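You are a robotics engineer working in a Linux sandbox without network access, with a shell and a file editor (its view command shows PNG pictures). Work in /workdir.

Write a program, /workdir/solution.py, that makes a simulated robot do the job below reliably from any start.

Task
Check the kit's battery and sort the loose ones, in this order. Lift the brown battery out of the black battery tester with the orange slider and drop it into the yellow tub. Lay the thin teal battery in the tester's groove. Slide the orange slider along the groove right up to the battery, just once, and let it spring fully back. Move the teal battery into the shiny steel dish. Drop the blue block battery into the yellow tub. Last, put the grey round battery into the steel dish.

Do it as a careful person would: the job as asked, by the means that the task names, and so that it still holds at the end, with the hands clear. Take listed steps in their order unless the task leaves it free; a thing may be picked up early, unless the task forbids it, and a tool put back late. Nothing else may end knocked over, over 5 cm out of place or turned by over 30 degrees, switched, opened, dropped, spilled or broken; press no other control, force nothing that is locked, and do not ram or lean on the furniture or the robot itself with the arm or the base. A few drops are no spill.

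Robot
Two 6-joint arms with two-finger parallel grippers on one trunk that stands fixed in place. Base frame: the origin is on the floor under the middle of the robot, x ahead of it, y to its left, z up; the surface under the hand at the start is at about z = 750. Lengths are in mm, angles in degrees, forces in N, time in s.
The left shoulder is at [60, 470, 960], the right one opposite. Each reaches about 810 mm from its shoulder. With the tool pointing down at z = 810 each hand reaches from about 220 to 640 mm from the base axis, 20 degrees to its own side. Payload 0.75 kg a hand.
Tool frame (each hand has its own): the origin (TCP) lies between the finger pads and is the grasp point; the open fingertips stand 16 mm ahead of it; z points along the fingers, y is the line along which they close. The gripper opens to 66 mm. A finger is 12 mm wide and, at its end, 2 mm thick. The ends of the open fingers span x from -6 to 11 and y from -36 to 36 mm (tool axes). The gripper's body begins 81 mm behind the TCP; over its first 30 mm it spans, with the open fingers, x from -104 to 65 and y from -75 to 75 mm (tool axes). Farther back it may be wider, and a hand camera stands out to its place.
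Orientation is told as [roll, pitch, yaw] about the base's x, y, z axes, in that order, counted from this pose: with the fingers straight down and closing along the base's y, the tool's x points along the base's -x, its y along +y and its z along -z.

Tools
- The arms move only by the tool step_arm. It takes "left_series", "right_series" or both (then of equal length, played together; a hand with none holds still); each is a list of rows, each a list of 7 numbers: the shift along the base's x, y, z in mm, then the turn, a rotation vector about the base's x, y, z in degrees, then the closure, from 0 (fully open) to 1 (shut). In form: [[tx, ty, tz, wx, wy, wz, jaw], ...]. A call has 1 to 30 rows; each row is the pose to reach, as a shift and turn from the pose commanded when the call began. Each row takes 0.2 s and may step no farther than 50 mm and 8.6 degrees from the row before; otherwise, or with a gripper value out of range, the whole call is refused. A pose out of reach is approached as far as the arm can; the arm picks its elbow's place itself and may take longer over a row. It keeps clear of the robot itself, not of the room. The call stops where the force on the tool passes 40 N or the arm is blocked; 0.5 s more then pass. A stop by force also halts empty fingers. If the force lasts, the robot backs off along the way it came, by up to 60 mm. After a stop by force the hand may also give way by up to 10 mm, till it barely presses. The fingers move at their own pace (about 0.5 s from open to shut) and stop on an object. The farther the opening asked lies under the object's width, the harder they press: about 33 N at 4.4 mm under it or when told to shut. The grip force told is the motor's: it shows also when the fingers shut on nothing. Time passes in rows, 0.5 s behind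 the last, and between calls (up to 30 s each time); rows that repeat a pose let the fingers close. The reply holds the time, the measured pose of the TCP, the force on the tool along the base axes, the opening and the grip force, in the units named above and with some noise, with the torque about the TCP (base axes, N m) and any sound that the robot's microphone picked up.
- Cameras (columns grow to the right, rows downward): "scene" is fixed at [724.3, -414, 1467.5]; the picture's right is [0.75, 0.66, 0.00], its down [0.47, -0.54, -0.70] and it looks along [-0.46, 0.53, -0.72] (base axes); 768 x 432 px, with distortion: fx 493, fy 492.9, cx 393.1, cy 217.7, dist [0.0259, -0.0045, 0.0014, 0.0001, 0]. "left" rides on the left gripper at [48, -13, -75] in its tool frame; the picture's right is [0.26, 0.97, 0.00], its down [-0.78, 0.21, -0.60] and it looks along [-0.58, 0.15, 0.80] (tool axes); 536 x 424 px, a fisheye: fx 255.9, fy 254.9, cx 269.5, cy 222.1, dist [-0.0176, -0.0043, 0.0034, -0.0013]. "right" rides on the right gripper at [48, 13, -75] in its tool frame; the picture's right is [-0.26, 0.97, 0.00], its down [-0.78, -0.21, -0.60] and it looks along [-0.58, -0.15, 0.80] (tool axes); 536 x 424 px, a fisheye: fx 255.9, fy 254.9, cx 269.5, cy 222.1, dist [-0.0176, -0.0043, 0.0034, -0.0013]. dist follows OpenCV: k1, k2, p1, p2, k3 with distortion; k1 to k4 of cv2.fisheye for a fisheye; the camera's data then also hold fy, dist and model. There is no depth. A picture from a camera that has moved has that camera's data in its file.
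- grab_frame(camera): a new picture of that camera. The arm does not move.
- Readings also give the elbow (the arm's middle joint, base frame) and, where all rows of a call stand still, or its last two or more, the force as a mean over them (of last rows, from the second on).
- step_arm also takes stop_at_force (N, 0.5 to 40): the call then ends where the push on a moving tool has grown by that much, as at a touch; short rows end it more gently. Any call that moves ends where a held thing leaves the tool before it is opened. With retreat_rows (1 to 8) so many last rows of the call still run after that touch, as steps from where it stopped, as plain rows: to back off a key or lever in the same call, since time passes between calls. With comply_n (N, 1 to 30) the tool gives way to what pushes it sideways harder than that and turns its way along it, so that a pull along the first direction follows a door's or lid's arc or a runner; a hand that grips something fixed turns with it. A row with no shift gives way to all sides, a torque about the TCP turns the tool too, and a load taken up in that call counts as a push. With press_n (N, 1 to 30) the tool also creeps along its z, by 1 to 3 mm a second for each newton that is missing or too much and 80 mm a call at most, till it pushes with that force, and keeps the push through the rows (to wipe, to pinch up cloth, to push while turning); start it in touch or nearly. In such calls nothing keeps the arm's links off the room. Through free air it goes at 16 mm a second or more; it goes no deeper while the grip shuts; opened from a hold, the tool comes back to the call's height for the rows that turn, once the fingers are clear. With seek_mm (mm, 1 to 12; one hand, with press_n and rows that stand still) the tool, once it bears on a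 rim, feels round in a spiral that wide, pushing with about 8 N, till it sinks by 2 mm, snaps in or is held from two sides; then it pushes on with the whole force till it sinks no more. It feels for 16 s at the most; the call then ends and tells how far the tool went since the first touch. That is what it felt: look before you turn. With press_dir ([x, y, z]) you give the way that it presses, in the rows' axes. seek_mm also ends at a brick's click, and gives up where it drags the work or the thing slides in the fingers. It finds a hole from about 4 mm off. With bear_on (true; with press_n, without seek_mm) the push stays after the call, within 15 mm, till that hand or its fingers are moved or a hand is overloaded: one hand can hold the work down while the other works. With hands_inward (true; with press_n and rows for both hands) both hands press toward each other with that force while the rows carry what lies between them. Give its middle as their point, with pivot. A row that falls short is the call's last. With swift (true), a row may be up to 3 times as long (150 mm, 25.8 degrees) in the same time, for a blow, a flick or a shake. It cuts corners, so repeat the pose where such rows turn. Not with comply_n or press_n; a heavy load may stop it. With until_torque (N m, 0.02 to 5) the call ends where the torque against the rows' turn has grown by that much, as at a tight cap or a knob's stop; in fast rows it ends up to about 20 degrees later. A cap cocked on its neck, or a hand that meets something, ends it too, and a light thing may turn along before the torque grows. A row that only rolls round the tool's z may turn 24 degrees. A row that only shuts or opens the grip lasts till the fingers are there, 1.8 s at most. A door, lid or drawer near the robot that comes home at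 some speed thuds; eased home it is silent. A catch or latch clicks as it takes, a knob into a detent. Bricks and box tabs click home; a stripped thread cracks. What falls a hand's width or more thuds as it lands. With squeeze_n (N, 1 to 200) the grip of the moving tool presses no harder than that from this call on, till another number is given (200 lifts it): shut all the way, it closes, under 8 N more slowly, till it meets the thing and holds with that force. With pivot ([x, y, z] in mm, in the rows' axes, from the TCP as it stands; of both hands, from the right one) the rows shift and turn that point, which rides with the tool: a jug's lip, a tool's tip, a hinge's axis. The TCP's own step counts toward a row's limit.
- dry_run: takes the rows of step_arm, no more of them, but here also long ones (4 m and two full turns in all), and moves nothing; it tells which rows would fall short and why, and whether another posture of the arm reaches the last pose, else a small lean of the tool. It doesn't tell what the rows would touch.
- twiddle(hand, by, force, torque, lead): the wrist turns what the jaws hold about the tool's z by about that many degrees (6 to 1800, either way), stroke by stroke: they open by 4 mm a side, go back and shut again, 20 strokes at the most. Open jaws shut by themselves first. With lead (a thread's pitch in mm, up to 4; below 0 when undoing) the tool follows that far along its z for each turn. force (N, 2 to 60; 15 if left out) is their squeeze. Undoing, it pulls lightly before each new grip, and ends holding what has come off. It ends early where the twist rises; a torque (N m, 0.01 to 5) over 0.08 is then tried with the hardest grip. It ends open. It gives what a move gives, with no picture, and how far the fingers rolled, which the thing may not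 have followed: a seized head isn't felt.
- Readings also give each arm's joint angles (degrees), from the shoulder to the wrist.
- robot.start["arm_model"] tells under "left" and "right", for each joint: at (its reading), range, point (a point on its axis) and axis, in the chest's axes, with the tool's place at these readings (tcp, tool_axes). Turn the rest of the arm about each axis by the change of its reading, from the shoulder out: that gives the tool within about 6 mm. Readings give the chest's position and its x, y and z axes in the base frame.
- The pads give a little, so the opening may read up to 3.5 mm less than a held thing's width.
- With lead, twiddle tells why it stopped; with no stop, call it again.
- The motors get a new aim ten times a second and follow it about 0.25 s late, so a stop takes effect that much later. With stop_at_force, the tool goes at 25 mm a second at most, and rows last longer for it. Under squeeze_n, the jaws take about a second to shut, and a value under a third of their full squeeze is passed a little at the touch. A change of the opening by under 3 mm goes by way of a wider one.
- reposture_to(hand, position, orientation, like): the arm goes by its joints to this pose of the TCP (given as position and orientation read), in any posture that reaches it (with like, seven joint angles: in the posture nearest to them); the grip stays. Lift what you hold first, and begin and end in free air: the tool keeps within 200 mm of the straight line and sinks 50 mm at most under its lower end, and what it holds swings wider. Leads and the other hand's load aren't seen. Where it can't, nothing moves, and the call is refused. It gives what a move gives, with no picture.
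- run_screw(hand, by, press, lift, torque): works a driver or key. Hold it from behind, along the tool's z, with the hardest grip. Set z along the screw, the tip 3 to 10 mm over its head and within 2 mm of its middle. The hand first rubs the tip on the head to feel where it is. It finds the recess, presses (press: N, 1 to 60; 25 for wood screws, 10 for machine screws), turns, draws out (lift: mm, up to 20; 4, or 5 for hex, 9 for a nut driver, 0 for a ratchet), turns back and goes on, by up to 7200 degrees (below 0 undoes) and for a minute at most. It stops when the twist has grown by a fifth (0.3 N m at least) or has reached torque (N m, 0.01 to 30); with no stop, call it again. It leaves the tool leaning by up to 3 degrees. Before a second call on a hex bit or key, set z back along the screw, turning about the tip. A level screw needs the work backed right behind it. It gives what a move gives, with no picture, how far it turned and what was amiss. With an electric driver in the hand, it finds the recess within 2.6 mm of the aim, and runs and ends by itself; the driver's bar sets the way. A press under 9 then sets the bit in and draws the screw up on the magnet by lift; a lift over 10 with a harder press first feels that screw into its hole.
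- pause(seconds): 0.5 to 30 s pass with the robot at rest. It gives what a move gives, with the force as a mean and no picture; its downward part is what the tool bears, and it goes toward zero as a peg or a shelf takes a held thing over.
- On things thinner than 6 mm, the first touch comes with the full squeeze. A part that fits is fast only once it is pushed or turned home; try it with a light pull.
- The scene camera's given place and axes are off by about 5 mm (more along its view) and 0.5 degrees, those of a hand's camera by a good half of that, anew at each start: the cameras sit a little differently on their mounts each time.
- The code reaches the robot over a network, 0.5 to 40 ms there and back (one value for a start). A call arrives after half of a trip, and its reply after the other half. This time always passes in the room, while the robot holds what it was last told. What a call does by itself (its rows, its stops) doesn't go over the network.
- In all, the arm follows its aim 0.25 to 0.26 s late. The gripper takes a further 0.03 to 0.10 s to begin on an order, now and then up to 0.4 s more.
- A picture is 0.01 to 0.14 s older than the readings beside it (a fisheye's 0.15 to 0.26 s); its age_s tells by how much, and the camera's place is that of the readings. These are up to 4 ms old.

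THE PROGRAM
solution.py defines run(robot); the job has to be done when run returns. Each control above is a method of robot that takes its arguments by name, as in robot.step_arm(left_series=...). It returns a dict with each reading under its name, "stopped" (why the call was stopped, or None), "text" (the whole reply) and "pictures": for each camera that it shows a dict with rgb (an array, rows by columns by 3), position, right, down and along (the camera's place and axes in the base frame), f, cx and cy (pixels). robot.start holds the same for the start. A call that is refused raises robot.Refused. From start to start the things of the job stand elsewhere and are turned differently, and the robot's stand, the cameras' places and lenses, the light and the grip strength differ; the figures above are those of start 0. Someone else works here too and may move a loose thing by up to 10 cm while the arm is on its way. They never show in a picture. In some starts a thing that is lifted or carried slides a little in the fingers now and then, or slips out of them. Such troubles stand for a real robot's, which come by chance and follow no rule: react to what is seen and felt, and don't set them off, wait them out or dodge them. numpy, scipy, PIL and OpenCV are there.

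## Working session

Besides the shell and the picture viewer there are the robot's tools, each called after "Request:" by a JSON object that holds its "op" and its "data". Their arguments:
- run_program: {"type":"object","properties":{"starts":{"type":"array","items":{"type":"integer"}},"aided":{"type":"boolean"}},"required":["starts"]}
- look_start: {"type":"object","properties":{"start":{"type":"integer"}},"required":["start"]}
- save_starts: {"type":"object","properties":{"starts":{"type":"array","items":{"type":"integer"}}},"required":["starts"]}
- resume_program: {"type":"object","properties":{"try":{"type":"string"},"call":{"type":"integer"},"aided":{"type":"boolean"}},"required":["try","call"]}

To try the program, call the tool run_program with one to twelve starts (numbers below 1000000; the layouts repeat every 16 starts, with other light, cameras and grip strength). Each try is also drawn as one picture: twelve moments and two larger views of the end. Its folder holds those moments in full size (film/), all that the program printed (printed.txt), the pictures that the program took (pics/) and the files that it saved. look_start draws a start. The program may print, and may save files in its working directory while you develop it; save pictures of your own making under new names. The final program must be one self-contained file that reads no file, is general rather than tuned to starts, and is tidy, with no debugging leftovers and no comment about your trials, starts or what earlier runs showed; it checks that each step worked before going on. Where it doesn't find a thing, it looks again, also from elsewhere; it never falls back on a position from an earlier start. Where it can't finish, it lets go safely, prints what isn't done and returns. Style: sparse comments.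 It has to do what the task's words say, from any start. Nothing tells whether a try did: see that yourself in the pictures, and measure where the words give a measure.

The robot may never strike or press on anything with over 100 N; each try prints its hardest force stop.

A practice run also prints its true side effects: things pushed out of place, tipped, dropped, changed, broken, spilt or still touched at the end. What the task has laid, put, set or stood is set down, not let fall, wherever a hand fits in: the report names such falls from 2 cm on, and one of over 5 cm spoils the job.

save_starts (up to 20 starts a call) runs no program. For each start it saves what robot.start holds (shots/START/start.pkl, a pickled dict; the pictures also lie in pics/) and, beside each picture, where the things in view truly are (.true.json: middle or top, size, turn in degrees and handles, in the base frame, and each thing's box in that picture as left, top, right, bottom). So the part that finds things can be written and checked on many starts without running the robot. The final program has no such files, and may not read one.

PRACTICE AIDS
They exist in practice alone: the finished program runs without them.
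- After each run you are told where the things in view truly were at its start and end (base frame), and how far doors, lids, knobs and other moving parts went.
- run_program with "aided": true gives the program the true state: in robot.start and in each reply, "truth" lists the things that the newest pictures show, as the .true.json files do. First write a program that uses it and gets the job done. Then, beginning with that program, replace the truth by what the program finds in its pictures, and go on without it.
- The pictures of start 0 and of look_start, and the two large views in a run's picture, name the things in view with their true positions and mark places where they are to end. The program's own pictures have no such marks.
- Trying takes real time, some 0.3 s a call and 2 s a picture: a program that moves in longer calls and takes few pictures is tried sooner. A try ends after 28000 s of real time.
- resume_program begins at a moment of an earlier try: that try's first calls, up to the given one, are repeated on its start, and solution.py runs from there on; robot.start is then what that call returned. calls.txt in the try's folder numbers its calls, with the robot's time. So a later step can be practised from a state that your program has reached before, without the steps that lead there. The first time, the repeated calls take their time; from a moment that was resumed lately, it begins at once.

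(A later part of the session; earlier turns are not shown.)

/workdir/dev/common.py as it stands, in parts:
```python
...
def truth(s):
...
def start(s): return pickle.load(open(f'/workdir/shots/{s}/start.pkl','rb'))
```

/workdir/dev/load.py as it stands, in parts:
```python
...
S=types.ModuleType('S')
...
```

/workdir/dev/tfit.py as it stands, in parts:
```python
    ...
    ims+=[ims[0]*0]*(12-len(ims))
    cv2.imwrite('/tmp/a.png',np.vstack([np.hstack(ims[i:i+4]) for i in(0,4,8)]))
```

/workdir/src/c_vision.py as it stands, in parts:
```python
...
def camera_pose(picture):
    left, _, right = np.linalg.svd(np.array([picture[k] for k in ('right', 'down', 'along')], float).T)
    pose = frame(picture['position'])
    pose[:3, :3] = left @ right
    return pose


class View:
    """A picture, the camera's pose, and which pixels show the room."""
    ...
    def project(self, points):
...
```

```bash
cd /workdir; ls -la . src dev runs; cat src/a_geometry.py src/b_shapes.py
```

```text
.:
total 40
drwxr-xr-x  8 agent agent 4096 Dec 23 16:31 .
drwxr-xr-x 22 root  root  4096 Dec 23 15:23 ..
drwxr-xr-x  2 agent agent 4096 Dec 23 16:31 dev
drwxr-xr-x  2 agent agent 4096 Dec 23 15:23 pics
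drwxr-xr-x  6 agent agent 4096 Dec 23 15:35 runs
drwxr-xr-x 58 agent agent 4096 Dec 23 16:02 shots
-rw-r--r--  1 agent agent 5451 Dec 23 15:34 solution.py
drwxr-xr-x  2 agent agent 4096 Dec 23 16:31 src
drwxr-xr-x  3 agent agent 4096 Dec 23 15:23 start0

dev:
total 36
drwxr-xr-x 2 agent agent 4096 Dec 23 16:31 .
drwxr-xr-x 8 agent agent 4096 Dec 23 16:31 ..
-rw-r--r-- 1 agent agent 4962 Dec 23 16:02 common.py
-rw-r--r-- 1 agent agent 3851 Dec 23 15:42 fing.py
-rw-r--r-- 1 agent agent  387 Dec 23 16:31 load.py
-rw-r--r-- 1 agent agent 1091 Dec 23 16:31 scene_test.py
-rw-r--r-- 1 agent agent 7661 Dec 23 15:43 tfit.py

runs:
total 24
drwxr-xr-x 6 agent agent 4096 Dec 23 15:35 .
drwxr-xr-x 8 agent agent 4096 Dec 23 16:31 ..
drwxr-xr-x 4 agent agent 4096 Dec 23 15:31 002_start0
drwxr-xr-x 4 agent agent 4096 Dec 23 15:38 003_start0
drwxr-xr-x 4 agent agent 4096 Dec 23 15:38 003_start2
drwxr-xr-x 4 agent agent 4096 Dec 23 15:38 003_start5

src:
total 36
drwxr-xr-x 2 agent agent  4096 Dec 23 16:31 .
drwxr-xr-x 8 agent agent  4096 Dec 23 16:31 ..
-rw-r--r-- 1 agent agent  4167 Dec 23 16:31 a_geometry.py
-rw-r--r-- 1 agent agent  5341 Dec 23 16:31 b_shapes.py
-rw-r--r-- 1 agent agent 11102 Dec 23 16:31 c_vision.py
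"""Check the kit's battery in the tester and sort the loose batteries.

The arms are soft and their readings are off by degrees, so each hand is first
calibrated on the tester, and every grasp and set-down is steered by the hand's
own camera.  Lengths are in mm, angles in degrees, poses are 4 x 4 matrices.
"""
import itertools
from functools import cached_property

import cv2
import numpy as np
from scipy.optimize import least_squares
from scipy.spatial.transform import Rotation

BENCH = 750.0
WORK_AREA = ((170, 700), (-450, 520))
UP = np.array([0.0, 0.0, 1.0])
FINGERS_DOWN = np.diag([-1.0, 1.0, -1.0, 1.0])


class Trouble(Exception):
    """The job cannot go on."""


# ---------------------------------------------------------------- geometry

def unit(v):
    return v / (np.linalg.norm(v, axis=-1, keepdims=True) + 1e-12)


def ramp(x, low, high):
    return np.clip((x - low) / (high - low), 0, 1)


def wrap(angle, period=360):
    return (angle + period / 2) % period - period / 2


def frame(place=(0, 0, 0), turn=(0, 0, 0)):
    pose = np.eye(4)
    pose[:3, :3] = cv2.Rodrigues(np.radians(np.array(turn, float)))[0]
    pose[:3, 3] = place
    return pose


def spin(x=0, y=0, z=0):
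    return frame(turn=(x, y, z))


def shift(x=0, y=0, z=0):
    return frame((x, y, z))


def inverse(pose):
    back = np.eye(4)
    back[:3, :3] = pose[:3, :3].T
    back[:3, 3] = -pose[:3, :3].T @ pose[:3, 3]
    return back


def apply(pose, points):
    return np.asarray(points) @ pose[:3, :3].T + pose[:3, 3]


def turn_of(pose):
    return Rotation.from_matrix(pose[:3, :3]).as_rotvec(degrees=True)


def difference(goal, pose):
    """The shift and the turn that lead from pose to goal, in their common axes."""
    return np.r_[goal[:3, 3] - pose[:3, 3], turn_of(goal @ inverse(pose))]


def moved(pose, step):
    result = spin(*step[3:]) @ pose
    result[:3, 3] = pose[:3, 3] + step[:3]
    return result


def heading(pose):
    return np.degrees(np.arctan2(pose[1, 0], pose[0, 0]))


def gap(a, b):
    return np.hypot(*(a[:2, 3] - b[:2, 3]))


def corners(low, high, radius=0.0):
    """The corners of a box, rounded off by the radius."""
    low, high = np.array(low, float), np.array(high, float)
    around = unit(np.array([d for d in itertools.product((0, 1), repeat=3) if any(d)], float))
    reach = (high - low) / 2 - radius + radius * (around if radius else around[:1])
    signs = np.array(list(itertools.product((-1, 1), repeat=3)))
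    return ((low + high) / 2 + signs[:, None] * reach).reshape(-1, 3)


def along(start, end, spacing, inset=0.0):
    """Points on a line, and the line's direction at each."""
    start, end = np.array(start, float), np.array(end, float)
    length = np.linalg.norm(end - start)
    count = max(1, int((length - 2 * inset) / spacing))
    at = inset + (np.arange(count) + 0.5) / count * (length - 2 * inset)
    way = (end - start) / length
    return start + at[:, None] * way, np.tile(way, (count, 1))


def silhouette(points, eye):
    """Those corners of a convex body that form its outline as seen from the eye."""
    rays = points - eye
    ahead = unit(unit(rays).mean(0))
    side = unit(np.cross(ahead, (0.31, 0.53, 0.07)))
    flat = rays @ np.array([side, np.cross(ahead, side)]).T / np.maximum(rays @ ahead, 1e-3)[:, None]
    return points[cv2.convexHull(np.float32(1000 * flat), returnPoints=False).ravel()]


def outline(points, eye, spacing):
    ring = silhouette(points, eye)
    sides = [along(a, b, spacing, 0.7) for a, b in zip(ring, np.roll(ring, -1, 0))
             if np.linalg.norm(b - a) > 4]
    return np.vstack([s[0] for s in sides]), np.vstack([s[1] for s in sides])


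def behind(points, eye, low, high):
    """Which points a box hides from the eye."""
    rays = eye - points + 1e-9
    a, b = (np.array(low) - points) / rays, (np.array(high) - points) / rays
    enter, leave = np.minimum(a, b).max(1), np.maximum(a, b).min(1)
    return (enter < leave) & (leave > 0)


def box_distance(points, low, high):
    beyond = np.maximum(np.array(low) - points, points - np.array(high))
    return np.linalg.norm(np.maximum(beyond, 0), axis=1) + np.minimum(beyond.max(1), 0)


# ------------------------------------------------------------------ shapes
# parts:  convex bodies by colour, with the width of the ring that sets them off
# edges:  (colour, points, directions, a point inside) as seen from an eye
# solids: boxes to keep clear of

class Block:
    period = 180

    def __init__(self, colour, size, radius=1.0):
        self.colour, self.size = colour, np.array(size, float)
        self.rest = self.size[2] / 2
        self.body = corners(-self.size / 2, self.size / 2, radius)
        self.parts = [(colour, self.body, 6)]
        self.solids = [(-self.size / 2, self.size / 2)]

    def edges(self, eye):
        return [(self.colour, *outline(self.body, eye, 1.5), np.zeros(3))]


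class Cell(Block):
    """A round battery that lies along its x axis."""

    def __init__(self, colour, length, diameter):
        super().__init__(colour, (length, diameter, diameter))
        self.half = length / 2 - 0.8
        self.body = np.array([(x, self.rest * np.cos(a), self.rest * np.sin(a))
                              for x in (-self.half, self.half) for a in np.arange(12) * np.pi / 6])
        self.parts = [(colour, self.body, 5)]

    def edges(self, eye):
        facing = np.arctan2(eye[2], eye[1])
        spread = np.arccos(min(1, self.rest / np.hypot(eye[1], eye[2])))
        found = []
        for a in (facing - spread, facing + spread):
            rim = self.rest * np.array([0, np.cos(a), np.sin(a)])
            found.append(along(rim - (self.half, 0, 0), rim + (self.half, 0, 0), 1.5, 1))
        a = facing + np.linspace(-0.75, 0.75, 9) * spread
        for x in (-self.half, self.half):
            found.append((np.c_[x + 0 * a, self.rest * np.cos(a), self.rest * np.sin(a)],
                          np.c_[0 * a, -np.sin(a), np.cos(a)]))
        return [(self.colour, *edge, np.zeros(3)) for edge in found]


class Bin(Block):
    """An open box."""

    def __init__(self, colour, size, wall):
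        super().__init__(colour, size, 0)
        self.period = 90 if size[0] == size[1] else 180
        self.parts = [(colour, self.body, 9)]
        x, y, z = self.size / 2
        self.floor = wall - z
        self.solids = [((-x, -y, -z), (wall - x, y, z)), ((x - wall, -y, -z), (x, y, z)),
                       ((-x, -y, -z), (x, wall - y, z)), ((-x, y - wall, -z), (x, y, z))]

    def edges(self, eye):
        return [(self.colour, *outline(self.body, eye, 3), np.zeros(3))]


class Tester:
    """Its origin is the middle of the groove's floor; x runs from the slider to the post."""
    period = 360
    rest = 14.0
    size = np.array([96.0, 48.0, 32.0])
    base = ((-49, -14, -14), (47, 34, 0))
    slider = ((-38.3, -8.15, 0.5), (-28.3, 8.15, 18.3))
    post = ((28.7, -9.5, 0), (36.5, 9.5, 13.6))
    load = ((-26, -8, 0), (26, 8, 15))
    rail_top = 3.0
    display = np.array([(x, y, 0.36) for x in (-10.2, 36.2) for y in (15.4, 29.63)])
    housing = corners(*base, 2.1)
    knob = corners(*slider, 1.8)
    body = np.vstack([housing, knob])
    parts = [('dark', housing, 6), ('pale', display, 3), ('orange', knob, 4)]
    solids = [base, slider, post]

    def edges(self, eye):
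        found = []
        for colour, body, spacing, screens in (
                ('pale', self.display, 1.5, (self.post, self.load, self.slider)),
                ('dark', self.housing, 2.5, (self.post, self.load, self.slider)),
                ('orange', self.knob, 1.0, (self.load,))):
            points, ways = outline(body, eye, spacing)
            keep = points[:, 2] > -7
            for low, high in screens:
                keep &= ~behind(points, eye, np.array(low) - 1, np.array(high) + 1)
            found.append((colour, points[keep], ways[keep], body.mean(0)))
        return found


class Fingers:
    """The two fingers at an opening, in the tool's frame."""
    tip = np.array([2.6, 0.0, 16.5])
    wedge = np.array([(7.4, 0, 16.6), (7.4, 2.9, 16.6), (-2.15, 0, 16.6), (-2.15, 2.9, 16.6),
                      (20, 5, -45), (20, 29, -45), (-26, 6, -52), (-26, 30, -52)])
    knuckle = np.array([(x, y, z) for y in (5, 28) for x, z in
                        ((14, -22), (26, -30), (32, -38), (32, -72), (-30, -72), (-26, -52))])

    def __init__(self, opening):
        self.sides = [lambda points, s=s: (np.array(points) + (0, opening / 2, 0)) * (1, s, 1)
                      for s in (-1, 1)]
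        self.bodies = [side(body) for side in self.sides for body in (self.wedge, self.knuckle)]

    def edges(self, eye):
        lines = (((7.42, 2.87, 16.6), (12.3, 13.1, -7.4)), ((7.42, 0, 16.6), (-2.14, 0, 16.6)),
                 ((-2.14, 0, 16.6), (-12.7, 2.9, -13.4)))
        return [('dark', *along(*side(line), 1.3, 1.8), side((2, 4, 0)))
                for side in self.sides for line in lines]


TESTER = Tester()
TUB = Bin('yellow', (90, 90, 70), 2)
DISH = Bin('steel', (110, 85, 16), 1.5)
SHAPES = {
    'tester': [TESTER],
    'tub': [TUB],
    'dish': [DISH],
    'brown battery': [Cell('brown', 50.5, 14.4)],
    'teal battery': [Cell('teal', 44.5, 10.5)],
    'grey battery': [Cell('grey', 50.5, 14.4)],
    'block battery': [Block('blue', size) for size in ((26.5, 17.5, 46), (46, 26.5, 17.5), (46, 17.5, 26.5))],
}


class Thing:
    def __init__(self, shape, pose, score=1.0):
        self.shape, self.pose, self.score = shape, pose, score
```

```bash
cd /workdir; cat src/c_vision.py; cat dev/load.py dev/scene_test.py dev/common.py
```

```text
# ------------------------------------------------------------------ vision

# Colours as soft limits (from no to yes) on the logarithms of red / green,
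# blue / green and brightness, all taken relative to the wood of the bench.
COLOURS = {
    'dark': (('light', -0.3, -0.7),),
    'pale': (('light', -0.6, -0.3),),
    'orange': (('red', 0.2, 0.4), ('blue', -0.05, -0.25), ('light', -1.2, -0.9)),
    'yellow': (('blue', -0.3, -0.6), ('red', 0.3, 0.2), ('red', -0.45, -0.3)),
    'steel': (('blue', 0.03, 0.1), ('blue', 0.45, 0.3), ('red', -0.35, -0.25), ('light', -1.4, -1.0)),
    'brown': (('red', 0.04, 0.18), ('blue', -0.3, -0.15), ('light', -0.1, -0.3)),
    'teal': (('red', -0.15, -0.32), ('blue', -0.25, -0.12), ('blue', 0.42, 0.3), ('light', 0.0, -0.25)),
    'grey': (('blue', 0.07, 0.18), ('blue', 0.55, 0.4), ('red', -0.2, -0.1), ('light', -0.9, -0.6)),
    'blue': (('blue', 0.27, 0.45), ('red', -1.2, -0.9)),
}
# Mixes of red, green and blue that step down across a colour's border.
CONTRASTS = {
    'dark': (-0.33, -0.33, -0.33), 'pale': (0.33, 0.33, 0.33), 'orange': (1, -0.5, -0.5),
    'yellow': (0.5, 0.5, -1), 'steel': (-1, 0, 1), 'brown': (2, -2, 0), 'teal': (-1.5, 0.6, 0.6),
    'grey': (-0.5, -1, 1.5), 'blue': (-0.6, -0.6, 1),
}


def pick_out(image, pixels):
    pixels = np.float32(pixels)
    return cv2.remap(image, pixels[..., 0], pixels[..., 1], cv2.INTER_LINEAR)


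def camera_pose(picture):
    left, _, right = np.linalg.svd(np.array([picture[k] for k in ('right', 'down', 'along')], float).T)
    pose = frame(picture['position'])
    pose[:3, :3] = left @ right
    return pose


class View:
    """A picture, the camera's pose, and which pixels show the room."""

    def __init__(self, picture, pose):
        self.lens, self.pose = picture, pose
        self.raw = cv2.GaussianBlur(np.float32(picture['rgb']), (0, 0), 0.6)
        self.seen = np.zeros(self.raw.shape[:2], np.float32)
        self.seen[3:-3, 3:-3] = 1
        if picture.get('model') == 'fisheye':
            rows, columns = np.indices(self.seen.shape)
            self.seen[np.hypot(columns - picture['cx'], rows - picture['cy']) > picture['f']] = 0
        self.maps = {}

    def project(self, points):
        x, y, z = np.moveaxis(apply(inverse(self.pose), points), -1, 0)
        k = list(self.lens.get('dist', ())) + [0] * 5
        if self.lens.get('model') == 'fisheye':
            r = np.hypot(x, y) + 1e-9
            t = np.minimum(np.arctan2(r, z), 1.6)
            scale = t * np.polyval([k[3], k[2], k[1], k[0], 1], t * t) / r
            u, v = x * scale, y * scale
        else:
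            a, b = np.clip([x, y] / np.maximum(z, 1), -1.5, 1.5)
            r = a * a + b * b
            scale = np.polyval([k[4], k[1], k[0], 1], r)
            u = a * scale + 2 * k[2] * a * b + k[3] * (r + 2 * a * a)
            v = b * scale + 2 * k[3] * a * b + k[2] * (r + 2 * b * b)
        return np.stack([self.lens['f'] * u + self.lens['cx'],
                         self.lens.get('fy', self.lens['f']) * v + self.lens['cy']], -1)

    def cover(self, body, margin):
        """The pixels that a convex body covers."""
        ring = silhouette(body, self.pose[:3, 3])
        steps = np.linspace(0, 1, 8, endpoint=False)[:, None]
        border = ring[:, None] + (np.roll(ring, -1, 0) - ring)[:, None] * steps
        mask = np.zeros(self.seen.shape, np.uint8)
        cv2.fillPoly(mask, [np.int32(np.round(self.project(border.reshape(-1, 3))))], 1)
        return cv2.dilate(mask, np.ones((2 * margin + 1,) * 2, np.uint8)) > 0

    def hide(self, body, margin=3):
        self.seen[self.cover(body, margin)] = 0

    def grid(self, middle, reach, step):
        """The pixels of a level square of points around the middle."""
        ticks = np.arange(-(reach // step), reach // step + 1) * step
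        x, y = np.meshgrid(ticks, ticks)
        return self.project(np.stack([x, y, 0 * x], -1) + middle)

    @cached_property
    def balanced(self):
        x, y = np.meshgrid(*(np.arange(*span, 6.0) for span in WORK_AREA))
        pixels = self.project(np.stack([x, y, 0 * x + BENCH], -1))
        area = np.abs(np.linalg.det(np.stack(np.gradient(pixels, axis=(0, 1)), -1)))
        weight = (area * pick_out(self.seen, pixels)).ravel()
        samples = pick_out(self.raw, pixels).reshape(-1, 3) + 8
        weight *= (samples.mean(1) > 70) & (samples[:, 2] > 0.55 * samples[:, 1])
        if weight.sum() == 0:
            return self.raw / 170
        chosen = np.searchsorted(np.cumsum(weight), np.linspace(0.001, 0.999, 999) * weight.sum())
        level = samples[chosen].mean(1, keepdims=True)
        wood = np.median(samples[chosen] / level, 0) * np.median(level)
        return np.float32((self.raw + 8) / wood)

    @cached_property
    def hues(self):
        red, green, blue = np.moveaxis(np.log(self.balanced + 1e-3), -1, 0)
        return {'red': red - green, 'blue': blue - green, 'light': np.log(self.balanced.mean(2) + 1e-3)}

    def colour(self, name):
        if name not in self.maps:
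            self.maps[name] = np.prod([ramp(self.hues[k], no, yes) for k, no, yes in COLOURS[name]], 0)
        return self.maps[name]

    def match(self, shape, near, reach, headings=None):
        """The best fit by colour of a shape that stands level within reach of a point."""
        near = np.array(near, float)
        eye = self.pose[:3, 3] - near
        step = max(1.0, min(shape.size[:2]) / 30)
        if headings is None:
            headings = np.arange(0, shape.period, 7.5)

        def shadow(body, angle):
            points = apply(spin(z=angle), body)
            stretch = eye[2] / np.maximum(eye[2] - points[:, 2:], 0.3 * eye[2])
            return (eye[:2] + (points[:, :2] - eye[:2]) * stretch) / step

        half = int(max(np.abs(shadow(shape.body, a)).max() for a in headings) + 10 / step)
        span = int(reach / step)
        pixels = self.grid(near, (half + span + 0.5) * step, step)
        seen = pick_out(self.seen, pixels)
        layers = [pick_out(self.colour(part[0]), pixels) * seen for part in shape.parts]
        best = Thing(shape, frame(near), -1.0)
        for angle in headings:
            score = 0
            for layer, (_, body, ring) in zip(layers, shape.parts):
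                inside = np.zeros((2 * half + 1,) * 2, np.uint8)
                hull = cv2.convexHull(np.int32(np.round(16 * (shadow(body, angle) + half))))
                cv2.fillConvexPoly(inside, hull, 1, shift=4)
                away = cv2.distanceTransform(1 - inside, cv2.DIST_L2, 3) * step
                for sign, mask in ((1, inside), (-1, (away > step) & (away <= ring + step))):
                    mask = np.float32(mask) / max(1, mask.sum())
                    shown = cv2.matchTemplate(seen, mask, cv2.TM_CCORR)
                    score += sign * cv2.matchTemplate(layer, mask, cv2.TM_CCORR) / np.maximum(shown, 0.65)
            score = score / len(layers)
            row, column = np.unravel_index(score.argmax(), score.shape)
            if score[row, column] > best.score:
                place = near + (step * (column - span), step * (row - span), 0)
                best = Thing(shape, frame(place, (0, 0, angle)), float(score[row, column]))
        return best

    def candidates(self, shape, middle, reach, floor=BENCH):
        """Matches at the likeliest patches of a shape's colour, the best first."""
        step = 3.0
        centre = np.r_[middle[:2], floor + shape.rest]
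        pixels = self.grid(centre, reach, step)
        colour, body, _ = shape.parts[-1]
        layer = pick_out(self.colour(colour) * self.seen, pixels)
        scale = np.ptp(body, axis=0)[:2].min() / step
        blobs = cv2.GaussianBlur(layer, (0, 0), 0.35 * scale) - cv2.GaussianBlur(layer, (0, 0), 1.2 * scale)
        found = []
        for _ in range(10):
            row, column = np.unravel_index(blobs.argmax(), blobs.shape)
            if blobs[row, column] < 0.06:
                break
            place = centre + (step * (column - len(blobs) // 2), step * (row - len(blobs) // 2), 0)
            cv2.circle(blobs, (int(column), int(row)), int(max(shape.size[:2]) / 2 / step), 0, -1)
            if all(low < value < high for value, (low, high) in zip(place, WORK_AREA)):
                found.append(self.match(shape, place, max(shape.size[:2]) / 2))
        return sorted(found, key=lambda thing: -thing.score)

    def trace(self, shape, pose, reach):
        """The shape's visible edge points, and where the picture has them."""
        found = []
        offsets = np.arange(-reach - 1, reach + 1.1, 0.5)
        for colour, points, ways, inner in shape.edges(apply(inverse(pose), self.pose[:3, 3])):
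            if len(points) == 0:
                continue
            pixels = self.project(apply(pose, points))
            normals = unit(self.project(apply(pose, points + 0.1 * ways)) - pixels)[:, ::-1] * (1, -1)
            normals *= np.sign(((pixels - self.project(apply(pose, inner))) * normals).sum(1))[:, None]
            lines = pixels[:, None] + offsets[:, None] * normals[:, None]
            profile = pick_out(self.balanced, lines) @ np.float32(CONTRASTS[colour])
            drop = (profile[:, :-2] - profile[:, 2:]) * (pick_out(self.seen, lines)[:, 1:-1] > 0.99)
            k = 1 + (drop * (1 - 0.5 * (offsets[1:-1] / reach) ** 2))[:, 1:-1].argmax(1)
            before, peak, after = (drop[np.arange(len(k)), k + i] for i in (-1, 0, 1))
            fine = np.clip((before - after) / np.minimum(2 * (before - 2 * peak + after), -1e-6), -1, 1)
            spots = pixels + (offsets[k + 1] + fine / 2)[:, None] * normals
            shown = pick_out(self.seen, pixels[None])[0] > 0.99
            found.append([a[shown] for a in (points, spots, normals, ramp(peak, 0.015, 0.05))])
        return [np.concatenate(column) for column in zip(*found)]

    def refine(self, shape, start, doubt, reaches=(7, 5, 3, 2, 2)):
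        """Fits a pose to the picture's edges; doubt is its leeway along and about its own axes.

        The score is the share of the visible outline that lies on an edge.
        """
        step, share = np.zeros(6), 0.0
        prior = 1 / np.array(doubt, float) ** 2
        for reach in reaches:
            points, spots, normals, strength = self.trace(shape, start @ frame(step[:3], step[3:]), reach)
            if strength.sum() < 10:
                return Thing(shape, start, 0.0)

            def misses(s):
                return ((self.project(apply(start @ frame(s[:3], s[3:]), points)) - spots) * normals).sum(1)

            for _ in range(3):
                miss = misses(step)
                slopes = np.array([misses(step + e) - miss for e in 1e-3 * np.eye(6)]) * 1e3
                weight = strength / (1 + (miss / max(0.5, reach / 3)) ** 2)
                step = step - np.linalg.solve(slopes * weight @ slopes.T + np.diag(prior),
                                              slopes @ (weight * miss) + prior * step)
            share = np.mean(strength * (np.abs(misses(step)) < 1.2))
        return Thing(shape, start @ frame(step[:3], step[3:]), share)


import glob,sys,types
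sys.path.insert(0,'/workdir/dev')
S=types.ModuleType('S')
for f in sorted(glob.glob('/workdir/src/*.py')): exec(compile(open(f).read(),f,'exec'),S.__dict__)
from common import np,cv2,pickle,json,truth,start,zoom,plot,Rot
NAMES={'tester':'tester','tub':'tub','dish':'dish','teal':'teal battery','grey':'grey battery','block':'block battery','brown':'brown battery'}
from load import *
import time
names=sys.argv[1].split(',') if len(sys.argv)>1 else ['tester','tub','dish','teal','grey','block','brown']
res={n:[] for n in names};t0=time.time()
for s in range(56):
    p=start(s)['pictures']['scene'];th=truth(s);v=S.View(p,S.camera_pose(p))
    for n in names:
        sh=S.SHAPES[NAMES[n]][0];c=v.candidates(sh,(435,35),500,floor=764 if n=='brown' else 750)
        pos,yaw=th[n]
        if n=='tester':yaw+=180
        good=[t for t in c if np.hypot(*(t.pose[:2,3]-pos[:2]))<22];bad=[t for t in c if np.hypot(*(t.pose[:2,3]-pos[:2]))>=35]
        g=good[0] if good else None
        res[n].append((s,g.score if g else -1,bad[0].score if bad else 0,*(g.pose[:2,3]-pos[:2] if g else(0,0)),S.wrap(S.heading(g.pose)-yaw,sh.period) if g else 0,*(bad[0].pose[:2,3] if bad else (0,0))))
print(time.time()-t0)
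for n in names:
    A=np.array(res[n]);print(n,'score',np.percentile(A[:,1],[0,10,50,100]),'false',np.percentile(A[:,2],[50,90,100]),'err sd',A[:,3:6].std(0),'max',np.abs(A[:,3:6]).max(0))
    for a in A[np.argsort(A[:,1]-A[:,2])[:3]]: print('    ',a)
import numpy as np, cv2, pickle, glob, json
from scipy.spatial.transform import Rotation as Rot
R0=np.diag([-1.,1,-1])
def ori(rpy): return Rot.from_euler('xyz',rpy,degrees=True).as_matrix()@R0
def camR(p): 
    R=np.array([p['right'],p['down'],p['along']],float).T
    u,_,vt=np.linalg.svd(R); return u@vt
def projc(p,X):
    X=np.atleast_2d(X); d=p['dist']
    if p['model']=='fisheye':
        r=np.hypot(X[:,0],X[:,1])+1e-12; t=np.arctan2(r,X[:,2]); t2=t*t
        s=t*(1+t2*(d[0]+t2*(d[1]+t2*(d[2]+t2*d[3]))))/r
        x,y=X[:,0]*s,X[:,1]*s
    else:
        a,b=X[:,0]/X[:,2],X[:,1]/X[:,2]; r2=a*a+b*b
        k=1+r2*(d[0]+r2*(d[1]+r2*d[4]))
        x=a*k+2*d[2]*a*b+d[3]*(r2+2*a*a); y=b*k+d[2]*(r2+2*b*b)+2*d[3]*a*b
    return np.c_[p['f']*x+p['cx'],p['fy']*y+p['cy']]
def proj(p,X,R=None,c=None):
    R=camR(p) if R is None else R; c=p['position'] if c is None else c
    return projc(p,(np.atleast_2d(X)-c)@R)
def rayc(p,uv):
    uv=np.atleast_2d(uv).astype(float); d=p['dist']
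    x=(uv[:,0]-p['cx'])/p['f']; y=(uv[:,1]-p['cy'])/p['fy']
    if p['model']=='fisheye':
        r=np.hypot(x,y)+1e-12; t=r.copy()
        for _ in range(8):
            t2=t*t; t=r/(1+t2*(d[0]+t2*(d[1]+t2*(d[2]+t2*d[3]))))
        return np.c_[x/r*np.sin(t),y/r*np.sin(t),np.cos(t)]
    a,b=x.copy(),y.copy()
    for _ in range(8):
        r2=a*a+b*b;k=1+r2*(d[0]+r2*(d[1]+r2*d[4]))
        a,b=(x-2*d[2]*a*b-d[3]*(r2+2*a*a))/k,(y-d[2]*(r2+2*b*b)-2*d[3]*a*b)/k
    v=np.c_[a,b,np.ones_like(a)]; return v/np.linalg.norm(v,axis=1)[:,None]
def zoom(rgb,x0,y0,w,h,k,gamma=1.0,grid=10):
    im=rgb[y0:y0+h,x0:x0+w,::-1].astype(np.float32)/255
    im=(np.clip(cv2.resize(im,None,fx=k,fy=k,interpolation=cv2.INTER_CUBIC),0,1)**gamma*255).astype(np.uint8).copy()
    if grid:
        for x in range(-(-x0//grid)*grid,x0+w,grid):
            X=int((x-x0+.5)*k); cv2.line(im,(X,0),(X,6),(255,0,0),1)
            if x%(2*grid)==0: cv2.putText(im,str(x),(X-10,18),0,.35,(255,0,0),1)
        for y in range(-(-y0//grid)*grid,y0+h,grid):
            Y=int((y-y0+.5)*k); cv2.line(im,(0,Y),(6,Y),(255,0,0),1)
            if y%(2*grid)==0: cv2.putText(im,str(y),(8,Y+4),0,.35,(255,0,0),1)
    return im
class Kin:
    def __init__(s,st,h):
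        m=st['arm_model'][h]; k=[0,1,3,4,5,6]
        C=np.array(st['chest axes']).T; c=np.array(st['chest position'])
        s.at=np.array(m['at'])[k]; s.rng=np.array(m['range'])[k]
        s.pt=np.array(m['point'])[k]@C.T+c; a=np.array(m['axis'])[k]@C.T; s.ax=a/np.linalg.norm(a,axis=1)[:,None]
        s.tcp=C@np.array(m['tcp'])+c; u,_,vt=np.linalg.svd(C@np.array(m['tool_axes']).T); s.R=u@vt
    def fk(s,q,jac=False):
        R=np.eye(3);t=np.zeros(3);A=[];P=[]
        for i in range(6):
            A.append(R@s.ax[i]);P.append(R@s.pt[i]+t)
            Q=cv2.Rodrigues(s.ax[i]*np.radians(q[i]-s.at[i]))[0]
            t=t+R@(s.pt[i]-Q@s.pt[i]);R=R@Q
        p=R@s.tcp+t
        if not jac: return p,R@s.R
        A=np.array(A);P=np.array(P)
        return p,R@s.R,np.vstack([np.cross(A,p-P).T*np.pi/180,A.T])
    def ik(s,p,R,q):
        q=np.array(q,float)
        for _ in range(60):
            a,B,J=s.fk(q,True)
            e=np.r_[p-a,Rot.from_matrix(R@B.T).as_rotvec(degrees=True)]
            if np.abs(e).max()<1e-3: break
            d=np.linalg.solve(J.T@J+1e-3*np.eye(6),J.T@e); q+=d*min(1,15/np.abs(d).max())
        return q
def jq(r,h): return np.array(r[h+'_joint angles'])[[0,1,3,4,5,6]]
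np.set_printoptions(precision=2,suppress=True,linewidth=170)
def plot(series,w=260,h=230,title='',lim=None):
    im=np.full((h,w,3),255,np.uint8)
    allp=np.vstack([np.c_[x,y] for x,y in series]); lo,hi=allp.min(0),allp.max(0)
    if lim: lo,hi=np.array(lim[0],float),np.array(lim[1],float)
    f=lambda x,y:(int(10+(x-lo[0])/(hi[0]-lo[0]+1e-9)*(w-20)),int(h-15-(y-lo[1])/(hi[1]-lo[1]+1e-9)*(h-35)))
    cv2.line(im,f(lo[0],0),f(hi[0],0),(200,200,200));cv2.line(im,f(0,lo[1]),f(0,hi[1]),(200,200,200))
    for (x,y),c in zip(series,[(255,0,0),(0,0,255),(0,150,0),(0,0,0),(200,0,200),(0,160,200)]*5):
        pts=[f(a,b) for a,b in zip(x,y)]
        for a,b in zip(pts,pts[1:]): cv2.line(im,a,b,c,1,cv2.LINE_AA)
        for a in pts: cv2.circle(im,a,2,c,-1)
    cv2.putText(im,f'{title} x[{lo[0]:.1f},{hi[0]:.1f}] y[{lo[1]:.1f},{hi[1]:.1f}]',(3,12),0,.36,(0,0,0),1)
    return im
def truth(s):
    th={}
    for c in('scene','left','right'):
        for t in json.load(open(f'/workdir/shots/{s}/pics/000_{c}.true.json'))['things']:
            n=t['name'];p=t.get('centre',t.get('top'))
            k={'tester groove':'tester','spent battery tub':'tub','steel parts dish':'dish','block battery':'block','rechargeable battery':'grey'}.get(n)
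            if n=='triple-a battery' and p[0]>480:k='teal'
            if n=='double-a battery' and p[2]>768:k='brown'
            if k: th[k]=(np.array(p),t['yaw'])
    if s>=16: th={**truth(s%16),**th}
    return th
def start(s): return pickle.load(open(f'/workdir/shots/{s}/start.pkl','rb'))
```

```bash
cd /workdir; cat solution.py
```

```text
import numpy as np, cv2, pickle, glob, json
from scipy.spatial.transform import Rotation as Rot
R0=np.diag([-1.,1,-1])
def ori(rpy): return Rot.from_euler('xyz',rpy,degrees=True).as_matrix()@R0
def camR(p): 
    R=np.array([p['right'],p['down'],p['along']],float).T
    u,_,vt=np.linalg.svd(R); return u@vt
def projc(p,X):
    X=np.atleast_2d(X); d=p['dist']
    if p['model']=='fisheye':
        r=np.hypot(X[:,0],X[:,1])+1e-12; t=np.arctan2(r,X[:,2]); t2=t*t
        s=t*(1+t2*(d[0]+t2*(d[1]+t2*(d[2]+t2*d[3]))))/r
        x,y=X[:,0]*s,X[:,1]*s
    else:
        a,b=X[:,0]/X[:,2],X[:,1]/X[:,2]; r2=a*a+b*b
        k=1+r2*(d[0]+r2*(d[1]+r2*d[4]))
        x=a*k+2*d[2]*a*b+d[3]*(r2+2*a*a); y=b*k+d[2]*(r2+2*b*b)+2*d[3]*a*b
    return np.c_[p['f']*x+p['cx'],p['fy']*y+p['cy']]
def proj(p,X,R=None,c=None):
    R=camR(p) if R is None else R; c=p['position'] if c is None else c
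    return projc(p,(np.atleast_2d(X)-c)@R)
def rayc(p,uv):
    uv=np.atleast_2d(uv).astype(float); d=p['dist']
    x=(uv[:,0]-p['cx'])/p['f']; y=(uv[:,1]-p['cy'])/p['fy']
    if p['model']=='fisheye':
        r=np.hypot(x,y)+1e-12; t=r.copy()
        for _ in range(8):
            t2=t*t; t=r/(1+t2*(d[0]+t2*(d[1]+t2*(d[2]+t2*d[3]))))
        return np.c_[x/r*np.sin(t),y/r*np.sin(t),np.cos(t)]
    a,b=x.copy(),y.copy()
    for _ in range(8):
        r2=a*a+b*b;k=1+r2*(d[0]+r2*(d[1]+r2*d[4]))
        a,b=(x-2*d[2]*a*b-d[3]*(r2+2*a*a))/k,(y-d[2]*(r2+2*b*b)-2*d[3]*a*b)/k
    v=np.c_[a,b,np.ones_like(a)]; return v/np.linalg.norm(v,axis=1)[:,None]
def zoom(rgb,x0,y0,w,h,k,gamma=1.0,grid=10):
    im=rgb[y0:y0+h,x0:x0+w,::-1].astype(np.float32)/255
    im=(np.clip(cv2.resize(im,None,fx=k,fy=k,interpolation=cv2.INTER_CUBIC),0,1)**gamma*255).astype(np.uint8).copy()
    if grid:
        for x in range(-(-x0//grid)*grid,x0+w,grid):
            X=int((x-x0+.5)*k); cv2.line(im,(X,0),(X,6),(255,0,0),1)
            if x%(2*grid)==0: cv2.putText(im,str(x),(X-10,18),0,.35,(255,0,0),1)
        for y in range(-(-y0//grid)*grid,y0+h,grid):
            Y=int((y-y0+.5)*k); cv2.line(im,(0,Y),(6,Y),(255,0,0),1)
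            if y%(2*grid)==0: cv2.putText(im,str(y),(8,Y+4),0,.35,(255,0,0),1)
    return im
class Kin:
    def __init__(s,st,h):
        m=st['arm_model'][h]; k=[0,1,3,4,5,6]
        C=np.array(st['chest axes']).T; c=np.array(st['chest position'])
        s.at=np.array(m['at'])[k]; s.rng=np.array(m['range'])[k]
        s.pt=np.array(m['point'])[k]@C.T+c; a=np.array(m['axis'])[k]@C.T; s.ax=a/np.linalg.norm(a,axis=1)[:,None]
        s.tcp=C@np.array(m['tcp'])+c; u,_,vt=np.linalg.svd(C@np.array(m['tool_axes']).T); s.R=u@vt
    def fk(s,q,jac=False):
        R=np.eye(3);t=np.zeros(3);A=[];P=[]
        for i in range(6):
            A.append(R@s.ax[i]);P.append(R@s.pt[i]+t)
            Q=cv2.Rodrigues(s.ax[i]*np.radians(q[i]-s.at[i]))[0]
            t=t+R@(s.pt[i]-Q@s.pt[i]);R=R@Q
        p=R@s.tcp+t
        if not jac: return p,R@s.R
        A=np.array(A);P=np.array(P)
        return p,R@s.R,np.vstack([np.cross(A,p-P).T*np.pi/180,A.T])
    def ik(s,p,R,q):
        q=np.array(q,float)
        for _ in range(60):
            a,B,J=s.fk(q,True)
            e=np.r_[p-a,Rot.from_matrix(R@B.T).as_rotvec(degrees=True)]
            if np.abs(e).max()<1e-3: break
            d=np.linalg.solve(J.T@J+1e-3*np.eye(6),J.T@e); q+=d*min(1,15/np.abs(d).max())
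        return q
def jq(r,h): return np.array(r[h+'_joint angles'])[[0,1,3,4,5,6]]
def run(robot):
    st=robot.start; LOG=[dict(kind='start',r=st)]
    K={h:Kin(st,h) for h in('left','right')}
    qc={h:jq(st,h) for h in K}; cmd={h:K[h].fk(qc[h]) for h in K}; jw={h:0. for h in K}
    def move(h,p,R,jaw=None,v=40,w=7,hold=1,tag=''):
        p0,Ra=cmd[h]
        if jaw is not None: jw[h]=jaw
        d=np.array(p,float)-p0; rv=Rot.from_matrix(R@Ra.T).as_rotvec(degrees=True)
        n=max(1,int(np.ceil(max(np.linalg.norm(d)/v,np.linalg.norm(rv)/w))))
        rows=[[*(d*k/n),*(rv*k/n),jw[h]] for k in list(range(1,n+1))+[n]*hold]
        r=robot.step_arm(**{h+'_series':[[float(x) for x in row] for row in rows]})
        cmd[h]=(np.array(p,float),R); qc[h]=K[h].ik(p,R,jq(r,h))
        LOG.append(dict(kind='move',r=r,h=h,qc=qc[h].copy(),tag=tag)); return r
    def grab(c,tag=''):
        r=robot.grab_frame(camera=c); LOG.append(dict(kind='grab',r=r,cam=c,tag=tag))
    T=np.array([t for t in st['truth'] if t['name']=='tester groove'][0]['top'])
    move('right',[300,-330,1000],ori([0,0,0]))
    h='left'
    move(h,T+[0,0,170],ori([0,0,-90]))
    move(h,T+[0,-15,95],ori([0,0,-90]),0.3); grab(h,'id')
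    q0=qc[h].copy()
    seq=np.r_[np.arange(0,2.1,.25),np.arange(2,-2.1,-.25),np.arange(-2,.1,.25)]
    for i,a in enumerate(seq):
        move(h,*K[h].fk(q0+a*np.array([.6,1,-1.2,1.2,1.2,1])),tag='ramp')
        if i%3==2: grab(h,'ramp')
    rng=np.random.default_rng(1)
    for i in range(14):
        move(h,*K[h].fk(q0+rng.uniform(-2.2,2.2,6)),tag='rand'); grab(h,'rand')
    for yaw,tx,ty in[(-90,-25,0),(-90,20,0),(-90,0,-20),(-90,0,20),(-45,0,0),(0,0,0),(0,0,-25),(45,0,0),(90,0,0),(90,-20,0),(90,15,10)]:
        R=Rot.from_euler('xy',[tx,ty],degrees=True).as_matrix()@ori([0,0,yaw])
        move(h,T-R[:,2]*130-R[:,0]*20,R); grab(h,'far'); move(h,T-R[:,2]*100-R[:,0]*20+[0,0,5],R); grab(h,'pose')
    move(h,T+[0,0,170],ori([0,0,-90]))
    for j in (0,.2,.4,.5,.6,.7,.8,.9,1):
        move(h,T+[60,150,120],ori([0,0,-90]),j,hold=3); grab(h,'jaw')
    pickle.dump(LOG,open('log.pkl','wb'))
```

```bash
cd /workdir; sed -i 's|mask = np.float32(mask) / max(1, mask.sum())|mask = np.float32(mask / max(1, mask.sum()))|; s|self.maps\[name\] = np.prod(\[ramp(self.hues\[k\], no, yes) for k, no, yes in COLOURS\[name\]\], 0)|self.maps[name] = np.float32(np.prod([ramp(self.hues[k], *span) for k, *span in COLOURS[name]], 0))|' src/c_vision.py; cd dev; time python3 scene_test.py
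```

```text
293.3985631465912
tester score [-1.    0.45  0.54  0.68] false [0.17 0.23 0.3 ] err sd [6.96 6.91 1.39] max [17.2 20.4  7.5]
     [ 13.    -1.     0.17   0.     0.     0.   594.6  299.6 ]
     [ 46.     0.42   0.21  -8.8  -10.     0.   608.4  319.4 ]
     [ 15.     0.51   0.3   -6.    -1.6    0.   573.8  245.8 ]
tub score [0.72 0.81 0.85 0.93] false [0.41 0.54 0.85] err sd [6.52 6.89 3.77] max [18.  18.   7.5]
     [  31.      0.83    0.85    0.      7.      0.    285.   -415.  ]
     [  26.      0.83    0.67    0.      9.      0.    285.   -466.  ]
     [  27.      0.86    0.69   -3.      4.     -7.5   288.   -430.  ]
dish score [-1.    0.74  0.82  0.92] false [0.   0.55 0.69] err sd [6.9  7.25 3.88] max [19.  16.  11.5]
     [35. -1.  0.  0.  0.  0.  0.  0.]
     [ 55.     0.72   0.55   4.83 -10.83   6.   701.83  11.33]
     [ 12.     0.74   0.54  -5.    -3.33  -1.   692.33 411.33]
teal score [-1.    0.4   0.54  0.65] false [0.34 0.45 0.52] err sd [6.36 7.33 4.28] max [16.  21.   7.5]
     [  30.     -1.      0.33    0.      0.      0.    482.   -380.  ]
     [  46.      0.22    0.52   -7.     -5.      7.5   502.   -447.  ]
     [  14.      0.15    0.44  -10.     -5.     -7.5   510.   -409.  ]
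grey score [-1.    0.56  0.64  0.74] false [0.38 0.43 0.51] err sd [6.85 7.36 3.16] max [21. 21. 11.]
     [ 43.    -1.     0.51   0.     0.     0.   714.    81.  ]
     [ 35.    -1.     0.37   0.     0.     0.   584.    63.  ]
     [ 10.     0.54   0.41  -6.    -4.   -11.   528.   242.  ]
block score [-1.    0.43  0.63  0.85] false [0.36 0.53 0.59] err sd [ 7.11  7.5  31.49] max [17. 20. 86.]
     [ 43.    -1.     0.47   0.     0.     0.   648.   432.  ]
     [ 30.     0.15   0.23  -5.     7.    35.5  639.   456.  ]
     [ 15.     0.33   0.36 -11.     2.    57.5  648.   421.  ]
brown score [-1.    0.25  0.45  0.51] false [0.42 0.5  0.76] err sd [6.19 7.7  5.3 ] max [16. 21. 15.]
     [ 15.    -1.     0.74   0.     0.     0.   700.   -31.  ]
     [ 30.   -1.    0.7   0.    0.    0.  686.  -18. ]
     [ 50.    -1.     0.36   0.     0.     0.   709.   -25.  ]
real	4m54.231s
user	4m53.537s
sys	0m0.615s
```

View /workdir/start0/pics/000_scene.png

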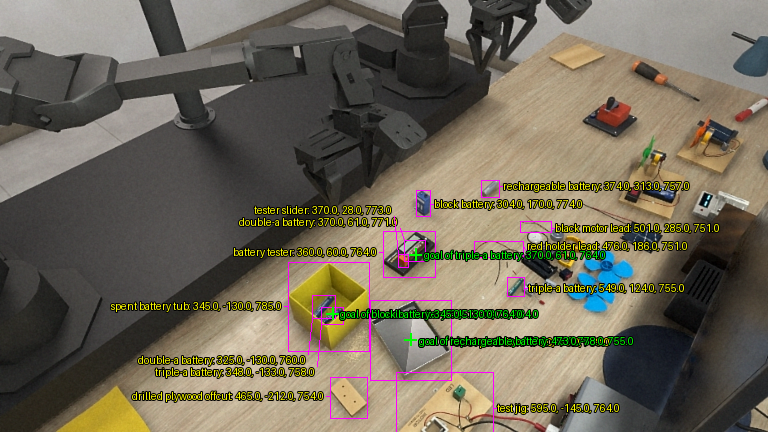

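```bash
cd /workdir/dev; cat > show.py <<'E'
from load import *
import sys
ims=[]
for s in map(int,sys.argv[1].split(',')):
    p=start(s)['pictures']['scene'];th=truth(s);v=S.View(p,S.camera_pose(p))
    im=p['rgb'][:,:,::-1].copy()
    for n,(pos,yaw) in th.items():
        u=v.project(pos[None])[0];cv2.putText(im,n,(int(u[0])+12,int(u[1])),0,.35,(255,0,255),1)
    cv2.putText(im,str(s),(5,20),0,.7,(0,0,255),2);ims.append(im)
while len(ims)%2: ims.append(ims[0]*0)
cv2.imwrite('/tmp/a.png',np.vstack([np.hstack(ims[i:i+2]) for i in range(0,len(ims),2)]))
E
python3 show.py 13,35,30,43,46,14
```

```text
(no output)
```

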